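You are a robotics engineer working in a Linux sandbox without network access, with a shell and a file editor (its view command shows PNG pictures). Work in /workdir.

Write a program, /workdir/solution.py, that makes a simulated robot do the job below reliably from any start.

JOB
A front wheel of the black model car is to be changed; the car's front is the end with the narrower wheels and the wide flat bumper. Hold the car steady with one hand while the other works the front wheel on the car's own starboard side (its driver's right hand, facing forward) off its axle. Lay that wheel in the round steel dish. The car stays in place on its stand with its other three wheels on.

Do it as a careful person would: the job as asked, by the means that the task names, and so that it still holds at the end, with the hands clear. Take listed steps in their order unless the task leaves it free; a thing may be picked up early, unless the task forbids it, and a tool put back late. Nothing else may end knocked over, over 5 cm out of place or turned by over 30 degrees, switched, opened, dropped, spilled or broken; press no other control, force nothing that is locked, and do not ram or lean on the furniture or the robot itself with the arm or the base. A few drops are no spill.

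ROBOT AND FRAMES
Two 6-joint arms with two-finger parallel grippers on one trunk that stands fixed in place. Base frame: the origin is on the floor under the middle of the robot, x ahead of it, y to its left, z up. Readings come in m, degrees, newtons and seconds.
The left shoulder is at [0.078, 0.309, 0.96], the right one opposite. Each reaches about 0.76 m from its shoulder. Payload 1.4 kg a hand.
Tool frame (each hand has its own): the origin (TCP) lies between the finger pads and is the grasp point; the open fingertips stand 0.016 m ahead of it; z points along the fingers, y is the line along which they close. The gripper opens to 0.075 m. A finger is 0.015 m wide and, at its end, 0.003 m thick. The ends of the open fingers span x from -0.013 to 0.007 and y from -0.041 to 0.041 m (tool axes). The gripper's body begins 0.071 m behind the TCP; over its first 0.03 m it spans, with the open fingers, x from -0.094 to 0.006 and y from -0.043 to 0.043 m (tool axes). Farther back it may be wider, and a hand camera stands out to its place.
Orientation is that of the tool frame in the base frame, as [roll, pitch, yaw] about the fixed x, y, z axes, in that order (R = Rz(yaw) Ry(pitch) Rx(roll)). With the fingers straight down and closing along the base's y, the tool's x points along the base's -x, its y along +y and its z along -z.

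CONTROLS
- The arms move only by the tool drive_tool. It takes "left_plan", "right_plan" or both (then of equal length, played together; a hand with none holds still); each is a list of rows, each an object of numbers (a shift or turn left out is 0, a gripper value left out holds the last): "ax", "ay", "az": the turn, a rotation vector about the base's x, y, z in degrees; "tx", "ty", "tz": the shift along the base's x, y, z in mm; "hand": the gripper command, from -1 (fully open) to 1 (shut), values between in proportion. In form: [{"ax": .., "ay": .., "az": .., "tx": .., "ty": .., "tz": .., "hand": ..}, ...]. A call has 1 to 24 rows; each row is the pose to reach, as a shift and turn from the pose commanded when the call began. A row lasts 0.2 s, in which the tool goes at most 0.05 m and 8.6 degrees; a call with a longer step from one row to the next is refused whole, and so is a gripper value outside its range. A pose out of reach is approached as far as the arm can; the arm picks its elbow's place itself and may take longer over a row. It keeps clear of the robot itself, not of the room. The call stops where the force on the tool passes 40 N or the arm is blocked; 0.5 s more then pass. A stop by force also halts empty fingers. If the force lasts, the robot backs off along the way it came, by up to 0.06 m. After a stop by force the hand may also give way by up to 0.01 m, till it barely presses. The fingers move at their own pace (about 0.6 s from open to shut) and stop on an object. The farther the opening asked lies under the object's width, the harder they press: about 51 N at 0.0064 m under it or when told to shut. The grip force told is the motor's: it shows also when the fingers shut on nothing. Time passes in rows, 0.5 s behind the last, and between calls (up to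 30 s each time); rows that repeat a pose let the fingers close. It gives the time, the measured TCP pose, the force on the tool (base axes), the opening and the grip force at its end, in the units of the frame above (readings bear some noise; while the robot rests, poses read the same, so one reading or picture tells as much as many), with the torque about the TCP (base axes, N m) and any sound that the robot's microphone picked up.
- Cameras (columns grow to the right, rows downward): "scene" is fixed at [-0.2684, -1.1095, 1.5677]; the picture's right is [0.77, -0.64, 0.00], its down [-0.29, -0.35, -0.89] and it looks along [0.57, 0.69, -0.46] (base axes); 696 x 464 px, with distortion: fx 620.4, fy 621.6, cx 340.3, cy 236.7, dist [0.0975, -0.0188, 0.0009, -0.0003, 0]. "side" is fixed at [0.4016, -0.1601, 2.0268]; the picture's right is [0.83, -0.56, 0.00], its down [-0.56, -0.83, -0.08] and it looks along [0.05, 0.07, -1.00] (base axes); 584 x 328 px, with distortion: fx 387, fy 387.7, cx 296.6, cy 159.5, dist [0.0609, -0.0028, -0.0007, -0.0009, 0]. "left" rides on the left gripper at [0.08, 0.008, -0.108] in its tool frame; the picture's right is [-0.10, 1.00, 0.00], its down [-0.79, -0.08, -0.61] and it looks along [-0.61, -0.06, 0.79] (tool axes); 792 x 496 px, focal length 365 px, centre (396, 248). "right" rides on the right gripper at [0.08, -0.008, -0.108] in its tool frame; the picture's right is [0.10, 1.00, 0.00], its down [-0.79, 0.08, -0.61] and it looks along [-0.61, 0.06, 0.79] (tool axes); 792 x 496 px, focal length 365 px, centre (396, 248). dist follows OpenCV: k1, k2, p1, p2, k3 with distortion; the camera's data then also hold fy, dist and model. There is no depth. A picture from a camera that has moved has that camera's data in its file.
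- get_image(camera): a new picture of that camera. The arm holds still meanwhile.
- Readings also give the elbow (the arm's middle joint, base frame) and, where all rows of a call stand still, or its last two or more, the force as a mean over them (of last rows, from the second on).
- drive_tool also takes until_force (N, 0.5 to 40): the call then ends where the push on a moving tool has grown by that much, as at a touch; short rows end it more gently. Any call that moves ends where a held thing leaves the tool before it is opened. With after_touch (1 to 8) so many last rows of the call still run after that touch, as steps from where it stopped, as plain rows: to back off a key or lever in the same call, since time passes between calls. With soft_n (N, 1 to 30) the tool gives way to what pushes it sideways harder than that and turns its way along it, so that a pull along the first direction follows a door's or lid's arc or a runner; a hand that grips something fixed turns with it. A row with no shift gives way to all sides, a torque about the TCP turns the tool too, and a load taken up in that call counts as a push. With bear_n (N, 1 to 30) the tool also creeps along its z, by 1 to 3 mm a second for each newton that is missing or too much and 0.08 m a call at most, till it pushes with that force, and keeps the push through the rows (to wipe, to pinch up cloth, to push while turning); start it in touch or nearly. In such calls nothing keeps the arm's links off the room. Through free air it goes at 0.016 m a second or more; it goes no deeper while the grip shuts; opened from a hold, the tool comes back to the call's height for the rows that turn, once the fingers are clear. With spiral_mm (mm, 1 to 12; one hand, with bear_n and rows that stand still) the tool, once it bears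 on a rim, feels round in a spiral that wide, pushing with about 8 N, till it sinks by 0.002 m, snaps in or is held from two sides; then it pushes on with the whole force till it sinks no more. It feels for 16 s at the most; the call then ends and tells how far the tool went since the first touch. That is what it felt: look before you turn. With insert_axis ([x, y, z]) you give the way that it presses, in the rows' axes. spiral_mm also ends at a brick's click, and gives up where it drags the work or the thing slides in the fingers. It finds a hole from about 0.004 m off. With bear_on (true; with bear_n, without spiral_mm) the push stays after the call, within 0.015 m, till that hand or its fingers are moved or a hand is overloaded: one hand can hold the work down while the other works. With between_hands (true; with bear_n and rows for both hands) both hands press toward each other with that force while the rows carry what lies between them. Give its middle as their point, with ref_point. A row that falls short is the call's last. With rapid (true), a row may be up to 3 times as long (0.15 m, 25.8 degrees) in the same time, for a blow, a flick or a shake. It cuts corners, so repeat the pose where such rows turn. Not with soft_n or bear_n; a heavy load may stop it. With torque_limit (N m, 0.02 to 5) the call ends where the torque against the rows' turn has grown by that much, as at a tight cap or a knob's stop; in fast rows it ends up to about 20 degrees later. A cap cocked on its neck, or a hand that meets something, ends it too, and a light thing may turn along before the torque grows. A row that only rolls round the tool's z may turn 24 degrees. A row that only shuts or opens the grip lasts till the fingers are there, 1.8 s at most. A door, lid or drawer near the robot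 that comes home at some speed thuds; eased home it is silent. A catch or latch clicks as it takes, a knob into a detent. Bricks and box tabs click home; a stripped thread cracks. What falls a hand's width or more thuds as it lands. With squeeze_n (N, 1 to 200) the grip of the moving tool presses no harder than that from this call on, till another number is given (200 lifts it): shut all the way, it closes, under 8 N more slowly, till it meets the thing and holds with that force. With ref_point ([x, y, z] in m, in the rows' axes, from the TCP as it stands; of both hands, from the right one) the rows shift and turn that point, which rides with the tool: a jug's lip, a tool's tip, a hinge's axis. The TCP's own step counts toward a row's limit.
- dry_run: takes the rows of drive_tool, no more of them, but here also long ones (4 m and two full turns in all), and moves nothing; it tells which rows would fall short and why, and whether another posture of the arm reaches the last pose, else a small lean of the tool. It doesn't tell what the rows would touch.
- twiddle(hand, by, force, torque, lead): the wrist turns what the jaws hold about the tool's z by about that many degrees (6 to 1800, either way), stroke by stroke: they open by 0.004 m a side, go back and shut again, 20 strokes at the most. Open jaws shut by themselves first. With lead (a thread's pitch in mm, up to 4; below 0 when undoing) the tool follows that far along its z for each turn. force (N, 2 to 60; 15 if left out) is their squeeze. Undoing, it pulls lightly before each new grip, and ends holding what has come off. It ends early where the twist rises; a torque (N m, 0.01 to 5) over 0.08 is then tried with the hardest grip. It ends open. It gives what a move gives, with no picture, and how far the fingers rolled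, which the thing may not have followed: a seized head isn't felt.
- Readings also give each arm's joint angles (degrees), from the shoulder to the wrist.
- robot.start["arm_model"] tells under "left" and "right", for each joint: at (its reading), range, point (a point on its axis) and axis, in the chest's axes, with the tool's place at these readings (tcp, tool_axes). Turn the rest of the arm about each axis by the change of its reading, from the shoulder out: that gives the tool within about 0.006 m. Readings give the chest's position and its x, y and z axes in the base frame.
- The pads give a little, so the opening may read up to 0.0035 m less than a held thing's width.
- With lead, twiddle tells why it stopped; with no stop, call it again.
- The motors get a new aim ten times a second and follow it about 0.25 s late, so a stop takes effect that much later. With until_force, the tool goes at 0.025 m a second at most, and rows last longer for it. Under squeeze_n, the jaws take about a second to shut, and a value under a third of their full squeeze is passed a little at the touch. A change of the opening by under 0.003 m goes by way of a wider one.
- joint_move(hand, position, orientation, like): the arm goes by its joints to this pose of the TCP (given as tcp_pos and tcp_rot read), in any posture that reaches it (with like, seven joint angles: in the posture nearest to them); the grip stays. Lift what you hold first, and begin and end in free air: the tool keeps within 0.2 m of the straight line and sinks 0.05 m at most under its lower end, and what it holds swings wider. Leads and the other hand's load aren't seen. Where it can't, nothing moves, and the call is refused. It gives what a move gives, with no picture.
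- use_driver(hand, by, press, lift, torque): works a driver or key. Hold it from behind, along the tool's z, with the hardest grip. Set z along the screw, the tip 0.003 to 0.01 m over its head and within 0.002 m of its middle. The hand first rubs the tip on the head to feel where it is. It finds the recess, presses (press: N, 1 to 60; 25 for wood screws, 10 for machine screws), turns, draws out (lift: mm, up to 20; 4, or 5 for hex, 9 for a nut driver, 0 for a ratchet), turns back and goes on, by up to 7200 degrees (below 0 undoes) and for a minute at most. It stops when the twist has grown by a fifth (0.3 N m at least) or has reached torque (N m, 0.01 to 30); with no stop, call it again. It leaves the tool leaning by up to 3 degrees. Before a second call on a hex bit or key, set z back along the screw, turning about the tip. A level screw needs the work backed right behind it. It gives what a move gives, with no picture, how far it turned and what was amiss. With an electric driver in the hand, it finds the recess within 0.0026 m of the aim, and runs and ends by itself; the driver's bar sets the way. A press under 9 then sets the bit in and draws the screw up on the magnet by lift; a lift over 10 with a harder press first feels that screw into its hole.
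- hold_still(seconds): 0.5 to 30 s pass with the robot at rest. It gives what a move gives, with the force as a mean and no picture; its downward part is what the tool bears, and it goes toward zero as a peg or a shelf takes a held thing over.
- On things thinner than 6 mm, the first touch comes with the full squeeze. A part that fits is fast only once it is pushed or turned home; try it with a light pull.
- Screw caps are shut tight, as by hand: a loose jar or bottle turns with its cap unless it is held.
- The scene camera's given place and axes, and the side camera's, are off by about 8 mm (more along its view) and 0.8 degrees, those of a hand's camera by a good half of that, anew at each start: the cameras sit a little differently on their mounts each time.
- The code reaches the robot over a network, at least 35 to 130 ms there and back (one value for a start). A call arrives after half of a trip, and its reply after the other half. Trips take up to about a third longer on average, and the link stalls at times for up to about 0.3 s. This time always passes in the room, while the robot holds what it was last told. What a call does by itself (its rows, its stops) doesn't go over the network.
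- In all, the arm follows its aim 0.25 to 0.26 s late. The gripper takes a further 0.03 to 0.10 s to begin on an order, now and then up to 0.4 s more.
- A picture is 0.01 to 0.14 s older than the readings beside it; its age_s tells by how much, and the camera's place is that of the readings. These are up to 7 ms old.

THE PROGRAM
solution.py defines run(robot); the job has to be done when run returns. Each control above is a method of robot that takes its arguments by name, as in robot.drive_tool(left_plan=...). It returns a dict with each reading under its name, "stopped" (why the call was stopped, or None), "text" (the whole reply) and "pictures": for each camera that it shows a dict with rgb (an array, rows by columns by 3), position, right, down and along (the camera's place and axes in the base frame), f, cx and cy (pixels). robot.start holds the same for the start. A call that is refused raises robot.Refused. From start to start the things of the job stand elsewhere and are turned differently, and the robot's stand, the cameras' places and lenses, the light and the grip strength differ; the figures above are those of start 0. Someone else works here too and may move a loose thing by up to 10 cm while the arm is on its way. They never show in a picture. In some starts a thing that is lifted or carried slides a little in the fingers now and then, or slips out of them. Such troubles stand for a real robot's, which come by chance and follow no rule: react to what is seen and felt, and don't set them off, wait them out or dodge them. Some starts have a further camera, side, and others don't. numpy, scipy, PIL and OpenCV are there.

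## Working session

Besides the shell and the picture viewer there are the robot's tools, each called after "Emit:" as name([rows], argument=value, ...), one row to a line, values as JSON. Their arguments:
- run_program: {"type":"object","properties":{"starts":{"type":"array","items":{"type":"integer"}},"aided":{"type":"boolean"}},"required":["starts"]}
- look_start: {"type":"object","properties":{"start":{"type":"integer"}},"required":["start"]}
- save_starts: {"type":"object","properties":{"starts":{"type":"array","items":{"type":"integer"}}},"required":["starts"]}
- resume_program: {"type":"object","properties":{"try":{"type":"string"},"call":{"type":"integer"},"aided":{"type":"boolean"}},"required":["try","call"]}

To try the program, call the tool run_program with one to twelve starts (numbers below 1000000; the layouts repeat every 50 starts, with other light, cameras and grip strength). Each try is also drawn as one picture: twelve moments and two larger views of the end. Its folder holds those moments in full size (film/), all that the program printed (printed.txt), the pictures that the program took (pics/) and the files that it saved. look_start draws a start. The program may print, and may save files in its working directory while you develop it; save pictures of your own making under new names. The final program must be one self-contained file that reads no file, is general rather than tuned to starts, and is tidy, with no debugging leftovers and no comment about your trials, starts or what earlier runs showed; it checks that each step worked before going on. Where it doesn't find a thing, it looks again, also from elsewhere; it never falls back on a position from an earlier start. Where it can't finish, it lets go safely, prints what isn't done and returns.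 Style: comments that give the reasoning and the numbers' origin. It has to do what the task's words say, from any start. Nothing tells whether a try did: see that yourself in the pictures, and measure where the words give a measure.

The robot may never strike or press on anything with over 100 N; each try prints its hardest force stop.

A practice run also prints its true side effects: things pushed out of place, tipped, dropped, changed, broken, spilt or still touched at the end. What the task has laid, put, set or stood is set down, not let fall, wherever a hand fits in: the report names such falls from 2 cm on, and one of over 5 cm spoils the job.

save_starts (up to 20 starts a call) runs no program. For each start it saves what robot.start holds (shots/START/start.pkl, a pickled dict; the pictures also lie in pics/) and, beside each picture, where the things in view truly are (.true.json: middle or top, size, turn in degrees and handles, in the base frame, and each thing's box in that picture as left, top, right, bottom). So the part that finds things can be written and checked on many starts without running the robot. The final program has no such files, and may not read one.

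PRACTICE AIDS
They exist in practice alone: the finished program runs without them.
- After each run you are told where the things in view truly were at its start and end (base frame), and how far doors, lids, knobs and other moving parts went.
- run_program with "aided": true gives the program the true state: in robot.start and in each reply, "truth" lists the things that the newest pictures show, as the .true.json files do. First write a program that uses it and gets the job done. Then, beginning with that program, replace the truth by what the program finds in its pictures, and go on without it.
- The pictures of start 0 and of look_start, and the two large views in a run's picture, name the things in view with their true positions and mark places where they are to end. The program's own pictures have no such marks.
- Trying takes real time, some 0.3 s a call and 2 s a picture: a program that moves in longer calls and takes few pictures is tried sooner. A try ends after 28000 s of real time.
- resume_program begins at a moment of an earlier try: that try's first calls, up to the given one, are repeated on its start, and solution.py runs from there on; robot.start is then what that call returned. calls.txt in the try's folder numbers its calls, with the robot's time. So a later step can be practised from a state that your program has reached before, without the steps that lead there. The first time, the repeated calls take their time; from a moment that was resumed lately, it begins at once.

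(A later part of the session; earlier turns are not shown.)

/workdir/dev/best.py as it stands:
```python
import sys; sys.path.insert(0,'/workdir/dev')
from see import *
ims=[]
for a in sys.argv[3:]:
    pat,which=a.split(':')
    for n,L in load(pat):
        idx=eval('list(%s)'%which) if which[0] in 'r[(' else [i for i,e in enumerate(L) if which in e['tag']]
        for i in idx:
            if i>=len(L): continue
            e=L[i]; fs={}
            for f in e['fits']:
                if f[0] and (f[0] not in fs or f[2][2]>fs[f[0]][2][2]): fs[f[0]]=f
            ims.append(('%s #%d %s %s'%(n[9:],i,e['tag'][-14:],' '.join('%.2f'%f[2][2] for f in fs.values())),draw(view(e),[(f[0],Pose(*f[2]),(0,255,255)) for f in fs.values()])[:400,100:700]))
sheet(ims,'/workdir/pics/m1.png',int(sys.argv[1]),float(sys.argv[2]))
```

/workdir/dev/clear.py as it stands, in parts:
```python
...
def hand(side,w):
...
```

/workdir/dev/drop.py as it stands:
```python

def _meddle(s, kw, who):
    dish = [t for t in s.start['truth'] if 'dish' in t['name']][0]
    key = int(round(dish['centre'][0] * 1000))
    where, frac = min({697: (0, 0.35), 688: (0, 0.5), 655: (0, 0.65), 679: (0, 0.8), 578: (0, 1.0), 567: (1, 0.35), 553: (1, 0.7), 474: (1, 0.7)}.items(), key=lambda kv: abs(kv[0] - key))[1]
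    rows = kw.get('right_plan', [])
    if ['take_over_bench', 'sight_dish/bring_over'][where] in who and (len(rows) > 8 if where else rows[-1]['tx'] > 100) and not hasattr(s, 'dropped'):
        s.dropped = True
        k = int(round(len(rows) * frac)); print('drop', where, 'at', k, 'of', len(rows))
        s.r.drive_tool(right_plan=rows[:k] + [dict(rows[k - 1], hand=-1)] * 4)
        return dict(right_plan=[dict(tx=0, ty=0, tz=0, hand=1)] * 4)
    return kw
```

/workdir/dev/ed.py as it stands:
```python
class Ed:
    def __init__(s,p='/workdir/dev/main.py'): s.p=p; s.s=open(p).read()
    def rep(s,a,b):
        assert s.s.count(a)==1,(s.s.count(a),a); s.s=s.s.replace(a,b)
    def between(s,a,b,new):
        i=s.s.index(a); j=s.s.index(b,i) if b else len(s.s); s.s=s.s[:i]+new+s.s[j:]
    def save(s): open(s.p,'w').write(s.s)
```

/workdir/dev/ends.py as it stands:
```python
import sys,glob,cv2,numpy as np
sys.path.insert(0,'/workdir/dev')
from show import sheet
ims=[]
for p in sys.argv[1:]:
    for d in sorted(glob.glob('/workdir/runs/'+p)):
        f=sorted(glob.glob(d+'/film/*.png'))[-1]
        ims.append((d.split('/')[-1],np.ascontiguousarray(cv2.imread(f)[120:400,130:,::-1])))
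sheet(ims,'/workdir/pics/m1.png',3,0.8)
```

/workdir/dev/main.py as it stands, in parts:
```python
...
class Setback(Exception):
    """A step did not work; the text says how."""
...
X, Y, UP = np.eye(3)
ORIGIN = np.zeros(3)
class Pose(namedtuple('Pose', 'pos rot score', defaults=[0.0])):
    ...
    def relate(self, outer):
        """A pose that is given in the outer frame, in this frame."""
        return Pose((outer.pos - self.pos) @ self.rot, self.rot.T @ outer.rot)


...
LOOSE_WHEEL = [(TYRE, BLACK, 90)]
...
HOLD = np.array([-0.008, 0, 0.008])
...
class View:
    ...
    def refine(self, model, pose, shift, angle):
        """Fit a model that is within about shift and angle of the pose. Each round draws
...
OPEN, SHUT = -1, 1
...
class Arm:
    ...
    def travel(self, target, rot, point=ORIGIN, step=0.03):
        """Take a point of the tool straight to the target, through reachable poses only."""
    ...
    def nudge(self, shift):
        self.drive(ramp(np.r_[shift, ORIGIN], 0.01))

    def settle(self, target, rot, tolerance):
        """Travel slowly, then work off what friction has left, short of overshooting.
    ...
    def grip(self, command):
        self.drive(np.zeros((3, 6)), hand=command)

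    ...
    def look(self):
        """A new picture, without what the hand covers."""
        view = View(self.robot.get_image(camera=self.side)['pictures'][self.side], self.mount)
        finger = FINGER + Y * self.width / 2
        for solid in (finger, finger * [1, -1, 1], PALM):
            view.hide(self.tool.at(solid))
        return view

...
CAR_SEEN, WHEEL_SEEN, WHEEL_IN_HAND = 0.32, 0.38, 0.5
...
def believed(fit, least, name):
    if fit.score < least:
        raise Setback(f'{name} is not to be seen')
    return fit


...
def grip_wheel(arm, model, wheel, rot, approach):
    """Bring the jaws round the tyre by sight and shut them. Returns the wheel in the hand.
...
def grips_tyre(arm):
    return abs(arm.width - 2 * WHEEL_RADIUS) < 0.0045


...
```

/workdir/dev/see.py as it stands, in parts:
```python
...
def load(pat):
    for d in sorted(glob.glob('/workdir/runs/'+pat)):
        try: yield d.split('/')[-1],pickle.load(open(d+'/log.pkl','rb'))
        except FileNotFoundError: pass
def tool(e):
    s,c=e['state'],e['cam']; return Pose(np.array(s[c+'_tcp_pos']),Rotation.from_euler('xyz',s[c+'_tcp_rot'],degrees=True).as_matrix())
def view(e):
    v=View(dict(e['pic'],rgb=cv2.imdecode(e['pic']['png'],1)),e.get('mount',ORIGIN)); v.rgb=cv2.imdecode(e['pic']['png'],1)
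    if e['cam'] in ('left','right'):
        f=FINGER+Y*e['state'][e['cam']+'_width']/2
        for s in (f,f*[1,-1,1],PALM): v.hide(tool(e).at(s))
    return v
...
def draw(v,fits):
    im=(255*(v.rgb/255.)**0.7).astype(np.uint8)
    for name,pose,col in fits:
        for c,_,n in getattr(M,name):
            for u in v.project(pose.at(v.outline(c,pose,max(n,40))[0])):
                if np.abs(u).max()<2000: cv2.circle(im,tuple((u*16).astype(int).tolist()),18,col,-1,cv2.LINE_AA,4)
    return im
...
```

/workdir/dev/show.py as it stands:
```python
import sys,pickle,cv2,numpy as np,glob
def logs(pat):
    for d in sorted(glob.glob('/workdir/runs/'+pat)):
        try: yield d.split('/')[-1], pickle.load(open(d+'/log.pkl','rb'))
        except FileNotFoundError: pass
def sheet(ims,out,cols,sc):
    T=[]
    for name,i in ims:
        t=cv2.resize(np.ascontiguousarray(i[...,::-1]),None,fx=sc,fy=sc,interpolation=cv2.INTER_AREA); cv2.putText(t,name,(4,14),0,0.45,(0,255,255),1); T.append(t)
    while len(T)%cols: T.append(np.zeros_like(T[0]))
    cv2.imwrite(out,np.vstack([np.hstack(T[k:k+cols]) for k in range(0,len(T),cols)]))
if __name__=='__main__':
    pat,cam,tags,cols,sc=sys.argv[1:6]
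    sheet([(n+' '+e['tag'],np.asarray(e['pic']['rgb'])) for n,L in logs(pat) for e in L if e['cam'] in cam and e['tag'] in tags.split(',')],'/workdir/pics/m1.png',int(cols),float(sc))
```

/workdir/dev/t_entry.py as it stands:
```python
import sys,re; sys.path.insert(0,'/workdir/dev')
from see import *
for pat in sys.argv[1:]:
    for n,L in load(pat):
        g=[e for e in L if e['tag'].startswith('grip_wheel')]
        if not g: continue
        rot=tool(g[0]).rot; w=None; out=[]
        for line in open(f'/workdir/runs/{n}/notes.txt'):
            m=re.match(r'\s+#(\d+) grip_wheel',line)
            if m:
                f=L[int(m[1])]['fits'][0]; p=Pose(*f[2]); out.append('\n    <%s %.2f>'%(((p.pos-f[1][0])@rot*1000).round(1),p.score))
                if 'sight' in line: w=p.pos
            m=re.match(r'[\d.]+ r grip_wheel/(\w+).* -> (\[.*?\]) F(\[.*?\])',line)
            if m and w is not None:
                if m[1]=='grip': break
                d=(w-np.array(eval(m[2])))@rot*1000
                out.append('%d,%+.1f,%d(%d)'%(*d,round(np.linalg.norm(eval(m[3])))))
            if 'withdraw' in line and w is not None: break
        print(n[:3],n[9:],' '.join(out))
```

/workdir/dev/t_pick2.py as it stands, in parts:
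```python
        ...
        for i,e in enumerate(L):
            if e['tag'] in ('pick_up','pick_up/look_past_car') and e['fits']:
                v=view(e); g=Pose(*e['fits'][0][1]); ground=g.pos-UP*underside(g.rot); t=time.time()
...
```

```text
truly, at the end (base frame, m): model car middle [0.535, 0.069, 0.936], turned -90.0 degrees; right front axle middle [0.423, -0.048, 0.896], turned to 0.1 degrees (shut 0.0, open 360.0); steel parts dish middle [0.564, -0.447, 0.871], turned -134.0 degrees; right rear battery strap middle [0.443, 0.132, 0.896], turned -90.0 degrees; pinion gear middle [0.473, 0.167, 0.91], turned to 0.8 degrees (shut 0.0, open 360.0); pack A connector middle [0.443, 0.084, 0.907], turned to -0.0 degrees (shut 0.0, open 40.0); spur gear middle [0.468, 0.201, 0.906], turned to -0.3 degrees (shut 0.0, open 360.0); right battery plug middle [0.445, 0.059, 0.907], turned 4.0 degrees; battery pack middle [0.438, 0.097, 0.9], turned -86.0 degrees; red battery lead middle [0.445, 0.028, 0.907]; right front battery strap middle [0.449, 0.039, 0.895], turned -90.0 degrees; black battery lead middle [0.451, 0.028, 0.909]; car power switch middle [0.49, 0.036, 0.915], slid to 0.0 (shut 0.0, open 0.004); cooling fan middle [0.522, 0.085, 0.916], turned to 0.0 degrees (shut 0.0, open 360.0); right steering knuckle middle [0.434, -0.048, 0.896], turned to -0.1 degrees (shut -14.0, open 14.0); car stand middle [0.522, 0.068, 0.863], turned -90.0 degrees
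truly, parts that move: right front axle turns from 0 (shut) to 360 (open) degrees: -0 at the start, -0 to 0.2 on the way, 0.1 at the end; pack A connector turns from 0 (shut) to 40 (open) degrees: -0 at the start, -0 to -0 on the way, -0 at the end; pinion gear turns from 0 (shut) to 360 (open) degrees: -0 at the start, -0 to 0.8 on the way, 0.8 at the end; spur gear turns from 0 (shut) to 360 (open) degrees: 0 at the start, -0.3 to 0 on the way, -0.3 at the end; right body post turns from -90 (shut) to 90 (open) degrees: -0 at the start, -0 to -0 on the way, -0 at the end; pliers handle turns from 0 (shut) to 32 (open) degrees: 0 at the start, 0 to 0 on the way, 0 at the end; car power switch slides from 0 (shut) to 4 (open) mm: 0 at the start, 0 to 0 on the way, 0 at the end; cooling fan turns from 0 (shut) to 360 (open) degrees: 0 at the start, 0 to 0 on the way, 0 at the end
The starboard front wheel is off the car and lies in the dish.

start 338: the program ran to its end; ended at 98 s after 74 calls; force stops 0; side effects: none; picture: runs/050_start338/film.png
truly, at the start (base frame, m): model car middle [0.584, 0.119, 0.936], turned -90.0 degrees; right front axle middle [0.472, 0.003, 0.896], turned to -0.0 degrees (shut 0.0, open 360.0); steel parts dish middle [0.586, -0.385, 0.871], turned -130.0 degrees; front wheel middle [0.478, 0.003, 0.896], turned -86.0 degrees; pliers middle [0.496, -0.127, 0.857], turned -153.0 degrees; right steering knuckle middle [0.484, 0.003, 0.896], turned to 0.0 degrees (shut -14.0, open 14.0); pliers handle middle [0.489, -0.158, 0.858], turned to 0.0 degrees (shut 0.0, open 32.0); body clip middle [0.531, -0.046, 0.914], turned -65.0 degrees; right body post middle [0.535, -0.045, 0.909], turned to -0.0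 degrees (shut -90.0, open 90.0); rear wheel middle [0.462, 0.294, 0.901], turned -86.0 degrees; red battery lead middle [0.494, 0.079, 0.908]; black battery lead middle [0.5, 0.079, 0.909]; right front battery strap middle [0.499, 0.09, 0.895], turned -90.0 degrees; right battery plug middle [0.494, 0.11, 0.907], turned 3.0 degrees; pack A connector middle [0.493, 0.134, 0.907], turned to -0.0 degrees (shut 0.0, open 40.0); battery pack middle [0.488, 0.148, 0.9], turned -87.0 degrees
truly, at the end (base frame, m): model car middle [0.585, 0.119, 0.936], turned -90.0 degrees; right front axle middle [0.473, 0.002, 0.896], turned to 6.1 degrees (shut 0.0, open 360.0); steel parts dish middle [0.586, -0.385, 0.871], turned -130.0 degrees; pack A connector middle [0.493, 0.134, 0.907], turned to -0.0 degrees (shut 0.0, open 40.0); right rear battery strap middle [0.493, 0.182, 0.896], turned -90.0 degrees; right battery plug middle [0.495, 0.109, 0.907], turned 4.0 degrees; red battery lead middle [0.495, 0.078, 0.908]; battery pack middle [0.489, 0.148, 0.9], turned -86.0 degrees; black battery lead middle [0.501, 0.078, 0.909]; right front battery strap middle [0.499, 0.089, 0.895], turned -90.0 degrees; rear wheel middle [0.462, 0.293, 0.901], turned -86.0 degrees; pinion gear middle [0.524, 0.217, 0.91], turned to 35.4 degrees (shut 0.0, open 360.0); spur gear middle [0.518, 0.251, 0.906], turned to -12.3 degrees (shut 0.0, open 360.0); car power switch middle [0.54, 0.086, 0.915], slid to 0.0 (shut 0.0, open 0.004); right steering knuckle middle [0.484, 0.003, 0.896], turned to -1.2 degrees (shut -14.0, open 14.0); cooling fan middle [0.572, 0.135, 0.916], turned to -0.0 degrees (shut 0.0, open 360.0)
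truly, parts that move: right front axle turns from 0 (shut) to 360 (open) degrees: -0 at the start, -0 to 6.6 on the way, 6.1 at the end; right steering knuckle turns from -14 (shut) to 14 (open) degrees: 0 at the start, -1.2 to 0 on the way, -1.2 at the end; pliers handle turns from 0 (shut) to 32 (open) degrees: 0 at the start, 0 to 0 on the way, 0 at the end; right body post turns from -90 (shut) to 90 (open) degrees: -0 at the start, -0 to -0 on the way, -0 at the end; pack A connector turns from 0 (shut) to 40 (open) degrees: -0 at the start, -0 to -0 on the way, -0 at the end; pinion gear turns from 0 (shut) to 360 (open) degrees: -0 at the start, -0 to 35.4 on the way, 35.4 at the end; spur gear turns from 0 (shut) to 360 (open) degrees: 0 at the start, -12.3 to 0 on the way, -12.3 at the end; car power switch slides from 0 (shut) to 4 (open) mm: 0 at the start, 0 to 0 on the way, 0 at the end
The starboard front wheel is off the car and lies in the dish.

start 339: the program ran to its end; ended at 94 s after 69 calls; force stops 0; side effects: none; picture: runs/050_start339/film.png
truly, at the start (base frame, m): model car middle [0.534, 0.069, 0.936], turned -90.0 degrees; right front axle middle [0.422, -0.047, 0.896], turned to -0.0 degrees (shut 0.0, open 360.0); steel parts dish middle [0.522, -0.392, 0.871], turned 31.0 degrees; rear wheel middle [0.412, 0.244, 0.901], turned -86.0 degrees; right rear battery strap middle [0.443, 0.133, 0.896], turned -90.0 degrees; front wheel middle [0.428, -0.047, 0.896], turned -86.0 degrees; pack A connector middle [0.443, 0.084, 0.907], turned to -0.0 degrees (shut 0.0, open 40.0); pliers middle [0.446, -0.177, 0.857], turned -153.0 degrees; body clip middle [0.481, -0.096, 0.914], turned -65.0 degrees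; pinion gear middle [0.473, 0.168, 0.91], turned to -0.0 degrees (shut 0.0, open 360.0); battery pack middle [0.438, 0.098, 0.9], turned -87.0 degrees; spur gear middle [0.468, 0.201, 0.906], turned to 0.0 degrees (shut 0.0, open 360.0); right battery plug middle [0.444, 0.06, 0.907], turned 3.0 degrees; right body post middle [0.485, -0.095, 0.909], turned to -0.0 degrees (shut -90.0, open 90.0); pliers handle middle [0.439, -0.208, 0.858], turned to 0.0 degrees (shut 0.0, open 32.0); right front battery strap middle [0.449, 0.04, 0.895], turned -90.0 degrees
truly, at the end (base frame, m): model car middle [0.535, 0.069, 0.936], turned -90.0 degrees; right front axle middle [0.423, -0.048, 0.896], turned to 6.9 degrees (shut 0.0, open 360.0); steel parts dish middle [0.522, -0.392, 0.871], turned 31.0 degrees; rear wheel middle [0.412, 0.243, 0.901], turned -86.0 degrees; right rear battery strap middle [0.443, 0.132, 0.896], turned -90.0 degrees; pack A connector middle [0.443, 0.083, 0.907], turned to -0.0 degrees (shut 0.0, open 40.0); pinion gear middle [0.474, 0.167, 0.91], turned to 39.6 degrees (shut 0.0, open 360.0); spur gear middle [0.468, 0.2, 0.906], turned to -13.7 degrees (shut 0.0, open 360.0); right battery plug middle [0.445, 0.059, 0.907], turned 4.0 degrees; battery pack middle [0.438, 0.097, 0.9], turned -86.0 degrees; red battery lead middle [0.445, 0.028, 0.907]; black battery lead middle [0.451, 0.028, 0.909]; right front battery strap middle [0.449, 0.039, 0.895], turned -90.0 degrees; car power switch middle [0.49, 0.036, 0.915], slid to 0.0 (shut 0.0, open 0.004); cooling fan middle [0.522, 0.085, 0.916], turned to 0.0 degrees (shut 0.0, open 360.0); front wheel middle [0.523, -0.391, 0.881], turned -163.0 degrees
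truly, parts that move: right front axle turns from 0 (shut) to 360 (open) degrees: -0 at the start, -0 to 6.9 on the way, 6.9 at the end; pack A connector turns from 0 (shut) to 40 (open) degrees: -0 at the start, -0 to -0 on the way, -0 at the end; pinion gear turns from 0 (shut) to 360 (open) degrees: -0 at the start, -0 to 39.6 on the way, 39.6 at the end; spur gear turns from 0 (shut) to 360 (open) degrees: 0 at the start, -13.7 to 0 on the way, -13.7 at the end; right body post turns from -90 (shut) to 90 (open) degrees: -0 at the start, -0 to -0 on the way, -0 at the end; pliers handle turns from 0 (shut) to 32 (open) degrees: 0 at the start, 0 to 0 on the way, 0 at the end; cooling fan turns from 0 (shut) to 360 (open) degrees: 0 at the start, 0 to 0 on the way, 0 at the end; left body post turns from -90 (shut) to 90 (open) degrees: -0 at the start, -0 to -0 on the way, 0 at the end
The starboard front wheel is off the car and lies in the dish.
```

```bash
cd /workdir; python dev/ends.py '050_*'; python dev/t_entry.py '050_start32[89]' '050_start33[26]'; for d in runs/050_*; do echo $d $(grep -E "look_past_wheel (WHEEL|DISH)" $d/notes.txt | head -2 | sed -E 's/.*(WHEEL|DISH) \[[^]]*\]/\1/; s/r\[.*//'); done
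```

```text
050 328 
    <[ 0.3  0.  -0.3] 0.71> 13,+1.1,46(3) 17,-0.8,49(8) 17,-0.2,19(8) 15,-0.3,15(5) 14,+0.3,13(4) 
    <[-0.1  0.7 -0.3] 0.70> -10,+0.5,7(7) -9,-1.9,6(4) 
    <[ 1.4  1.9 -0.1] 0.70>
050 329 
    <[ 0.1  0.2 -0.4] 0.66> 15,+0.1,47(6) 17,-0.2,50(7) 16,+1.5,17(4) 15,+0.3,14(3) 
    <[-0.9  1.3 -1.1] 0.69> -10,+1.3,6(5) -10,+0.2,7(3) -11,-0.7,7(2) -11,-0.7,6(3) -10,-2.4,7(6) 
    <[ 0.8  1.5 -0.9] 0.63>
050 332 
    <[-0.3 -0.2  0.2] 0.67> 18,-1.7,49(5) 15,+1.0,16(3) 15,-0.3,14(3) 
    <[-1.5 -0.5  0.3] 0.58> -10,+0.9,7(4) -9,-1.0,7(3) 
    <[ 2.   2.4 -1.1] 0.67>
050 336 
    <[ 0.4 -0.7 -0.9] 0.74> 15,+1.1,50(6) 15,-1.7,18(5) 15,-1.1,14(6) 14,+0.6,13(4) 
    <[-2.2 -2.7  1.2] 0.62> -10,+0.8,6(5) -10,-0.9,6(4) -9,-2.6,6(3) 
    <[ 0.9  0.9 -0.7] 0.66>
runs/050_start328 WHEEL 0.71 d[-0. 0. 2.] DISH 0.78 d[16. 4. -3.]
runs/050_start329 WHEEL 0.73 d[1. 0. 2.] DISH 0.68 d[11. 0. 6.]
runs/050_start330 WHEEL 0.74 d[-0. -0. 1.] DISH 0.82 d[ 2. 6. -14.]
runs/050_start331 WHEEL 0.77 d[-0. 2. -3.] DISH 0.77 d[-23. -9. -28.]
runs/050_start332 WHEEL 0.71 d[-2. 2. -0.] DISH 0.79 d[ 2. -6. -0.]
runs/050_start333 WHEEL 0.75 d[ 0. -1. 1.] DISH 0.80 d[ 7. 6. -3.]
runs/050_start334 WHEEL 0.74 d[-1. 2. 1.] DISH 0.74 d[ -3. 1. -21.]
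runs/050_start335 WHEEL 0.76 d[ 2. -1. 3.] DISH 0.82 d[ -6. 3. -11.]
runs/050_start336 WHEEL 0.70 d[ 4. -1. 1.] DISH 0.78 d[ -2. -19. -11.]
runs/050_start337 WHEEL 0.76 d[-1. 3. 0.] DISH 0.74 d[ 2. 1. -10.]
runs/050_start338 WHEEL 0.69 d[-1. -1. -1.] DISH 0.76 d[ -7. 3. -17.]
runs/050_start339 WHEEL 0.76 d[2. 0. 2.] DISH 0.78 d[ 1. 3. -14.]
```

View /workdir/pics/m1.png

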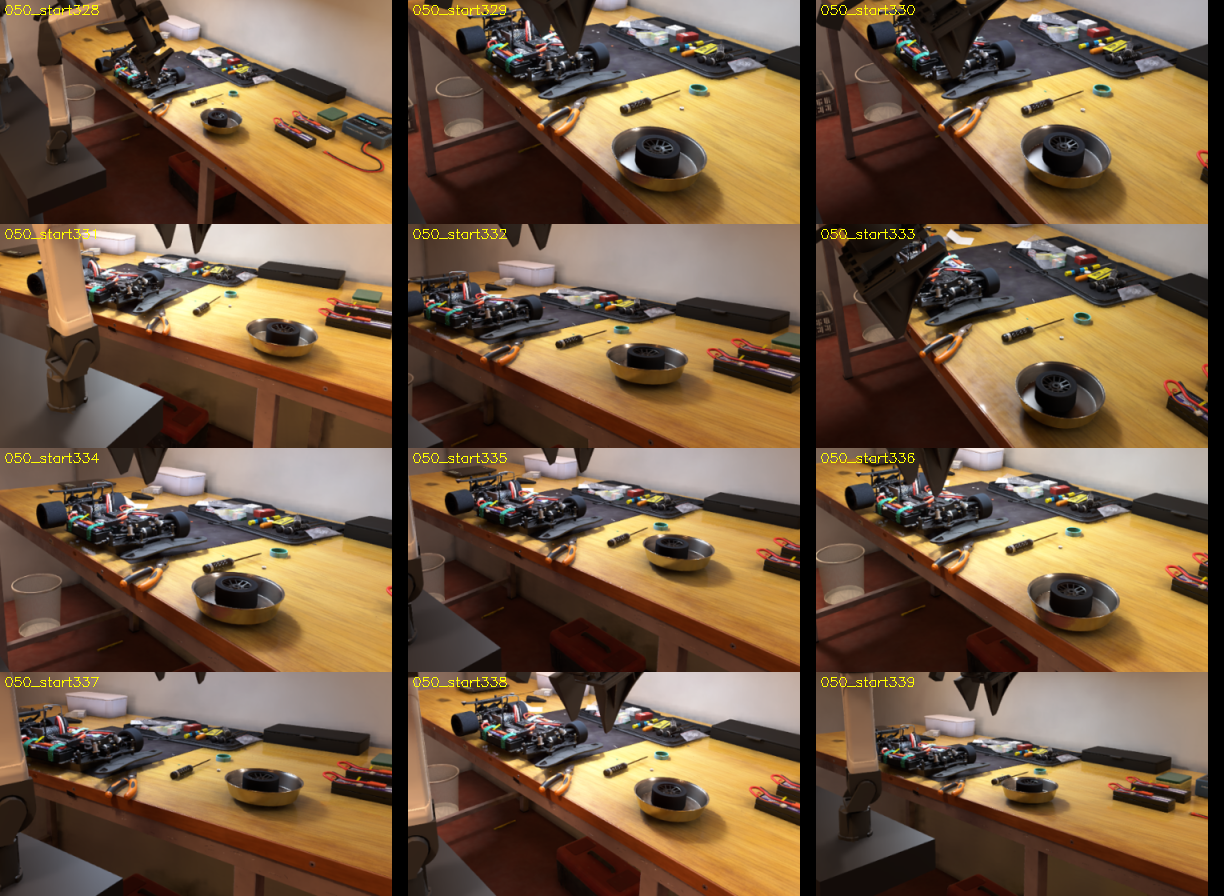

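```bash
cd /workdir; python dev/t_entry.py '050_*' | awk '/^050/{n=$2;i=0;next} {i++; if(i==2) s=$0; if(i==3) print n, s, $0}' | sed -E 's/ +/ /g'
```

```text
328 <[-0.1 0.7 -0.3] 0.70> -10,+0.5,7(7) -9,-1.9,6(4) <[ 1.4 1.9 -0.1] 0.70>
329 <[-0.9 1.3 -1.1] 0.69> -10,+1.3,6(5) -10,+0.2,7(3) -11,-0.7,7(2) -11,-0.7,6(3) -10,-2.4,7(6) <[ 0.8 1.5 -0.9] 0.63>
330 <[1.2 1.4 1.4] 0.60> -8,-0.1,8(4) -7,-3.0,7(3) -9,-2.5,7(3) <[ 0.8 0.6 -0.9] 0.60> -8,-2.1,6(2) -7,-1.6,6(3) -8,-0.3,7(2) 
331 <[ 0.7 -4.4 3.1] 0.57> -8,-2.2,7(4) <[ 1.2 1.9 -3.3] 0.56>
332 <[-1.5 -0.5 0.3] 0.58> -10,+0.9,7(4) -9,-1.0,7(3) <[ 2. 2.4 -1.1] 0.67>
333 <[0. 2. 0.2] 0.62> -9,-1.0,8(7) <[ 1.9 0.2 -0.1] 0.59>
334 <[-0.4 -2.3 2.6] 0.62> -11,+1.1,8(4) -10,-2.7,7(3) <[ 1.5 1.9 -2.5] 0.67>
335 <[-0.1 -0.1 2. ] 0.62> -7,+1.3,7(4) -8,-2.4,7(4) <[ 1.8 0.2 -0.8] 0.59> -7,-2.3,5(3) -6,-2.3,6(2) -7,-1.1,7(2) 
336 <[-2.2 -2.7 1.2] 0.62> -10,+0.8,6(5) -10,-0.9,6(4) -9,-2.6,6(3) <[ 0.9 0.9 -0.7] 0.66>
337 <[ 0.8 0.8 -0. ] 0.59> -7,-1.7,6(4) -8,-2.5,7(3) <[ 0.9 0.5 -1.8] 0.65> -7,-2.2,5(2) -9,+1.1,7(3) -9,+1.2,7(2) -9,+1.1,7(2) -8,+0.3,7(5) 
338 <[-1.9 1.8 1.1] 0.64> -9,+1.6,7(5) -8,-1.0,6(3) -8,-1.2,6(4) -8,-1.3,7(3) <[ 2.1 -0.7 -0.9] 0.63> -6,-2.2,6(2) -6,-1.9,7(2) -6,-1.9,7(2) -7,-1.2,8(3) 
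339 <[-0.1 0.3 1.6] 0.62> -10,-0.6,6(4) -9,-2.4,6(3) <[ 1.5 1.3 -1.6] 0.66>
```

```bash
cd /workdir; awk '/^115.7/{p=1} p' runs/049_start347/notes.txt | sed -E 's/pick_up\///' | cut -c1-170 | head -20; ls runs/049_start347/film; python - <<'EOF'
import sys; sys.path.insert(0,'dev')
from see import *
for n,L in load('049_start347'):
    ims=[(str(i),draw(view(L[i]),[])[0:400,250:790]) for i in (17,18,19,21)]
    sheet(ims,'pics/m1.png',2,1.0)
    print(tool(L[19]).rot.round(2))
EOF
```

```text
115.7 r grip_wheel/sight/settle/nudge d[-3, -1, -4] -> [0.6326, -0.188, 0.8802] F[6.6, 0.2, 10.9] w0.0749 q[12, 52, 0, 56, 37, 90, -12] 
    #19 grip_wheel/sight LOOSE_WHEEL [ 0.6401 -0.188   0.8665] 0.82 d[ 5. -1.  1.] r[ 0.1 92.3 -8.8]
117.1 r grip_wheel/sight/settle/travel d[-3, -4, -11] -> [0.6334, -0.1884, 0.879] F[-10.6, -3.1, 9.6] w0.0749 q[12, 56, 0, 48, 44, 90, -12] 
117.9 r grip_wheel/sight/settle/nudge d[-2, -2, -4] -> [0.6336, -0.1898, 0.8788] F[0.7, -1.2, 14.0] w0.0749 q[12, 56, 0, 48, 43, 90, -12] 
118.7 r grip_wheel/sight/settle/nudge d[-2, -1, -5] -> [0.6335, -0.1895, 0.8787] F[1.7, -1.1, 13.4] w0.0749 q[12, 55, 0, 50, 42, 90, -12] 
119.6 r grip_wheel/sight/settle/nudge d[-2, -1, -5] -> [0.6341, -0.1908, 0.8783] F[-2.5, 0.3, 14.6] w0.0749 q[12, 55, 0, 51, 40, 90, -12] 
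120.4 r grip_wheel/sight/settle/nudge d[-2, -1, -4] -> [0.6342, -0.1902, 0.8783] F[1.3, -0.1, 15.4] w0.0750 q[12, 54, 0, 53, 39, 90, -12] 
    #20 grip_wheel/sight LOOSE_WHEEL [ 0.641  -0.1901  0.8645] 0.77 d[ 1. -2. -2.] r[ 1.2 92.6 -9.1]
121.5 r grip_wheel/sight/settle/travel d[-3, -4, -11] -> [0.6348, -0.1901, 0.8773] F[-9.5, -1.8, 15.2] w0.0749 q[12, 57, 0, 46, 45, 90, -12] 
122.3 r grip_wheel/sight/settle/nudge d[-2, -2, -4] -> [0.6352, -0.1909, 0.8772] F[-1.2, -0.4, 18.8] w0.0749 q[12, 57, 0, 47, 44, 90, -12] 
123.2 r grip_wheel/sight/settle/nudge d[-2, -1, -4] -> [0.6356, -0.1908, 0.8769] F[0.2, -1.3, 19.8] w0.0749 q[12, 56, 0, 49, 42, 90, -12] 
124.0 r grip_wheel/sight/settle/nudge d[-2, -1, -4] -> [0.636, -0.1905, 0.8766] F[-1.5, 0.6, 20.9] w0.0750 q[12, 55, 0, 51, 40, 90, -12] 
124.8 r grip_wheel/sight/settle/nudge d[-2, -2, -4] -> [0.6367, -0.1907, 0.8759] F[-5.2, -0.8, 20.2] w0.0750 q[11, 54, 0, 53, 38, 89, -12] 
    #21 grip_wheel/sight LOOSE_WHEEL [ 0.6432 -0.191   0.8626] 0.83 d[ 2. -1. -2.] r[ 1.8 92.3 -9.7]
126.3 r withdraw/grip d[0, 0, 0] -> [0.6367, -0.1905, 0.8759] F[-4.5, -0.6, 21.1] w0.0750 q[11, 54, 0, 53, 38, 89, -12] 
127.9 r withdraw/back_out/travel d[-14, -1, 75] -> [0.6094, -0.2011, 0.8812] F[0.4, 0.0, 4.6] w0.0749 q[12, 52, 0, 54, 46, 92, -12] 
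131.5 r wheel_in_dish/find_dish/stand_by/travel d[-279, -199, 229] -> [0.2984, -0.4114, 1.077] F[-2.5, 1.0, -4.3] w0.0750 q[-25, -3, 0, 85, 83, 84, -21] thud
!! [] None
    #22 wheel_in_dish/find_dish DISH [ 0.6372 -0.5023  0.9072] 0.84 d[ 70. -67.   9.] r[-1.7  2.4 -0. ]
    #22 wheel_in_dish/find_dish LOOSE_WHEEL [ 0.638  -0.4911  0.9045] 0.37 d[ 1. 11.  8.] r[-2.1 90.  -1.7]
00_0s.png
01_19s.png
02_32s.png
03_50s.png
04_62s.png
05_82s.png
06_94s.png
07_112s.png
08_125s.png
09_151s.png
10_168s.png
11_192s.png
[[-0.74 -0.37  0.56]
 [-0.37  0.92  0.12]
 [-0.56 -0.12 -0.82]]
```

View /workdir/pics/m1.png

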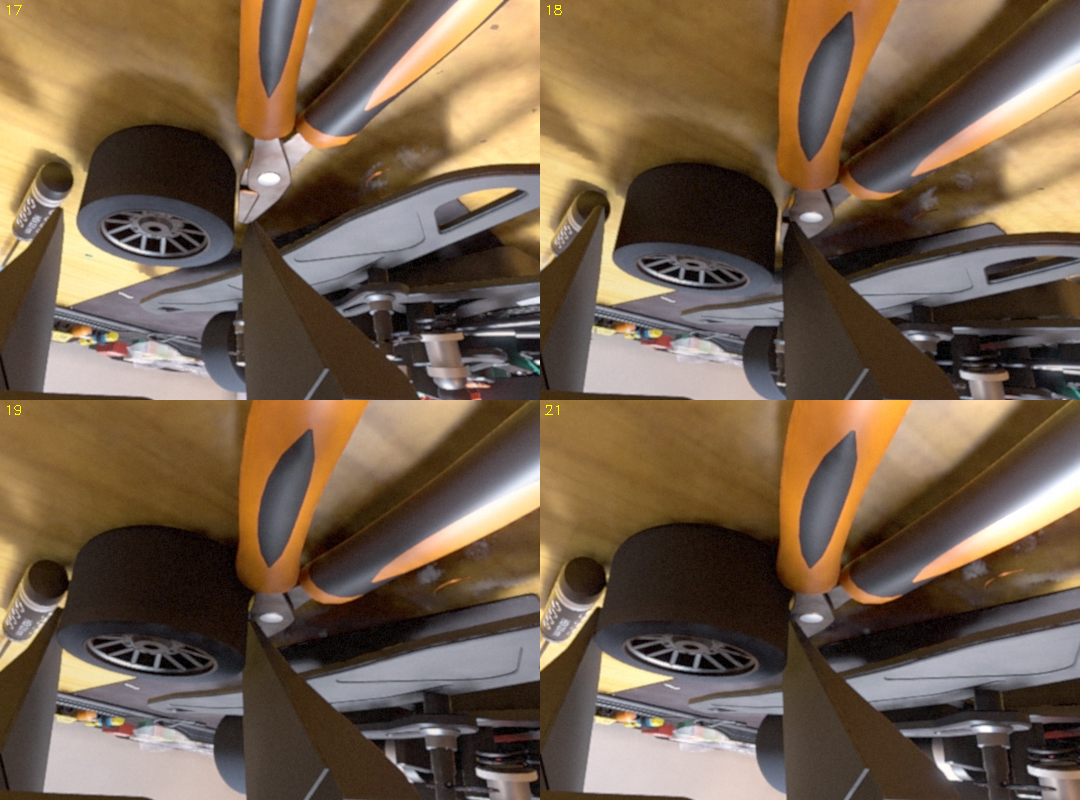

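```bash
cd /workdir; python - <<'EOF'
import sys; sys.path.insert(0,'dev')
from ed import Ed
e=Ed()
e.between("    def settle(self","    def grip(self",'''    def settle(self, target, rot, tolerance):
        """Travel slowly, then work off what friction has left, short of overshooting.
        The nudges add up to 2 cm at most, so that an obstacle is only pressed lightly."""
        self.travel(target, rot, step=0.012)
        miss, nudges = target - self.tool.pos, []
        while np.linalg.norm(miss) > tolerance and len(nudges) < 4:
            nudges.append(miss * min(0.7, 0.005 / np.linalg.norm(miss)))
            self.nudge(nudges[-1])
            miss = target - self.tool.pos
        if np.linalg.norm(miss) > 0.005:  # more than friction leaves: stop pressing
            self.nudge(-miss - sum(nudges))

''')
e.between("def grip_wheel(","def grips_tyre",'''def grip_wheel(arm, model, wheel, rot, approach, hold=HOLD):
    """Bring the jaws round the tyre by sight and shut them. Returns the wheel in the hand.

    Going straight in, a fingertip that is 3 mm off would butt against the wheel's face. So
    the jaws go in well to one side, where the round tyre leaves them a centimetre, and
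    slide onto the diameter from there: if they touch then, they only glance."""
    aside = np.cross(rot @ Y, wheel.rot @ X)
    aside *= np.sign(aside @ rot @ [-1, 0, -2])  # toward the hand's body
    before = -approach * 0.036  # the fingertips are 10 mm short of the tyre

    def sight(wheel, offset):
        arm.settle(wheel.pos - rot @ hold + offset, rot, 0.0015)
        found = believed(arm.look().refine(model, wheel, 0.004, 2), WHEEL_SEEN, 'the wheel')
        return wheel._replace(pos=found.pos)

    first_seen = sight(wheel, before)
    arm.settle(first_seen.pos - rot @ hold + before + aside * 0.036, rot, 0.004)
    wheel = sight(first_seen, aside * 0.023)
    # Friction and play let the hand trail the level part of the slide by a third.
    arm.travel(wheel.pos - aside * [0.008, 0.008, 0], rot, hold, 0.012)
    for _ in range(3):
        wheel = sight(wheel, ORIGIN)
        if np.linalg.norm(wheel.pos - first_seen.pos) > 0.014:
            raise Setback('a finger pushes the wheel ahead of it')
        miss = np.abs(arm.tool.relate(wheel).pos - hold)
        if np.all(miss < (0.003, 0.0018, 0.004)):
            break
    if np.any(miss > (0.008, 0.004, 0.008)):
        raise Setback('the jaws cannot be lined up with the wheel')
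    arm.grip(SHUT)
    if not grips_tyre(arm):
        raise Setback('the jaws did not close on the tyre')
    return arm.tool.relate(wheel)


''')
e.rep("""    arm.held = grip_wheel(arm, LOOSE_WHEEL, wheel, rot, approach)
""","""    # Held 7 mm higher, the fingertips stay a centimetre over the bench and pass flat tools.
    arm.held = grip_wheel(arm, LOOSE_WHEEL, wheel, rot, approach, HOLD - UP @ rot * 0.007)
""")
e.save()
EOF
cat dev/main.py dev/harness.py dev/drop.py > solution.py; grep -E "pick_up|set_down|wheel_in_dish" runs/049_start319/notes.txt | grep '#' | sed -E 's/pick_up\///' | cut -c1-150 | tail -22; python dev/best.py 4 0.6 '049_start319:range(13,30)'
```

```text
    #17 look_past_car LOOSE_WHEEL [ 0.5055 -0.2827  0.9028] 0.46 d[ 0. -1. 10.] r[-6.8 25.7 70.9]
    #17 look_past_car LOOSE_WHEEL [ 0.5295 -0.2656  0.8787] 0.78 d[ 24.  16. -14.] r[-21.3 -20.   90.9]
    #17 look_past_car LOOSE_WHEEL [ 0.4901 -0.2863  0.8825] 0.47 d[-15.  -5. -10.] r[-78.2   8.4 157. ]
    #17 look_past_car LOOSE_WHEEL [ 0.5065 -0.2829  0.9037] 0.44 d[ 1. -1. 11.] r[  92.2   53.1 -105.8]
    #17 look_past_car LOOSE_WHEEL [ 0.5246 -0.2735  0.884 ] 0.50 d[19.  8. -9.] r[  6.8  24.6 -61.5]
    #18 look_past_car LOOSE_WHEEL [ 0.5246 -0.2645  0.8765] 0.56 d[-4.  1.  3.] r[ 2.1 86.8  8.8]
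    #18 look_past_car LOOSE_WHEEL [ 0.5226 -0.2582  0.8786] 0.62 d[ -6.   7. -12.] r[-0.3 30.5  4.5]
    #18 look_past_car LOOSE_WHEEL [ 0.5266 -0.2598  0.8724] 0.69 d[ -2.   5. -18.] r[-10.8  28.6  38.1]
    #18 look_past_car LOOSE_WHEEL [ 0.5252 -0.2626  0.8806] 0.95 d[ -4.   3. -10.] r[-4.7 -7.3 93.4]
    #18 look_past_car LOOSE_WHEEL [ 0.5252 -0.2629  0.8812] 0.94 d[-4.  2. -9.] r[ 3.2  0.7 94.1]
    #18 look_past_car LOOSE_WHEEL [ 0.5251 -0.254   0.8725] 0.64 d[ -4.  11. -20.] r[ 8.8 38.7 11.3]
    #18 look_past_car LOOSE_WHEEL [ 0.5276 -0.2583  0.8717] 0.71 d[ -1.   7. -21.] r[-21.   35.7  43.8]
    #18 look_past_car LOOSE_WHEEL [ 0.5279 -0.258   0.871 ] 0.67 d[ -1.   7. -22.] r[-54.9  35.2 118.7]
    #18 look_past_car LOOSE_WHEEL [ 0.5271 -0.2662  0.8842] 0.57 d[-2. -1. -9.] r[-67.9  -0.4 151.1]
    #18 look_past_car LOOSE_WHEEL [ 0.5266 -0.2549  0.8791] 0.74 d[ -2.  10. -14.] r[ 53.9  22.  -75.6]
    #18 look_past_car LOOSE_WHEEL [ 0.524  -0.2574  0.8844] 0.73 d[-5.  8. -9.] r[ 15.   48.3 -64.2]
    #19 grip_wheel/sight LOOSE_WHEEL [ 0.5247 -0.2649  0.8804] 0.95 d[-1. -2. -0.] r[-5.3 -7.3 93.1]
    #20 grip_wheel/sight LOOSE_WHEEL [ 0.5242 -0.2643  0.8805] 0.93 d[-0.  1.  0.] r[-4.6 -6.6 93.1]
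    #21 grip_wheel/sight LOOSE_WHEEL [ 0.5256 -0.2631  0.88  ] 0.85 d[ 1.  1. -0.] r[-6.4 -8.9 94.3]
    #25 lay_in_dish/set_down WHEEL [ 0.5569 -0.377   0.9409] 0.14 d[-4.  2. -3.] r[ -3.5 -11.3  62.7]
    #26 wheel_in_dish/find_dish DISH [ 0.5726 -0.3591  0.8962] 0.91 d[-29.  69.  -2.] r[-1.5  0.3 -0. ]
    #26 wheel_in_dish/find_dish LOOSE_WHEEL [ 0.5956 -0.3674  0.8814] 0.73 d[23. -8. -4.] r[ 2.4 85.9  1.4]
```

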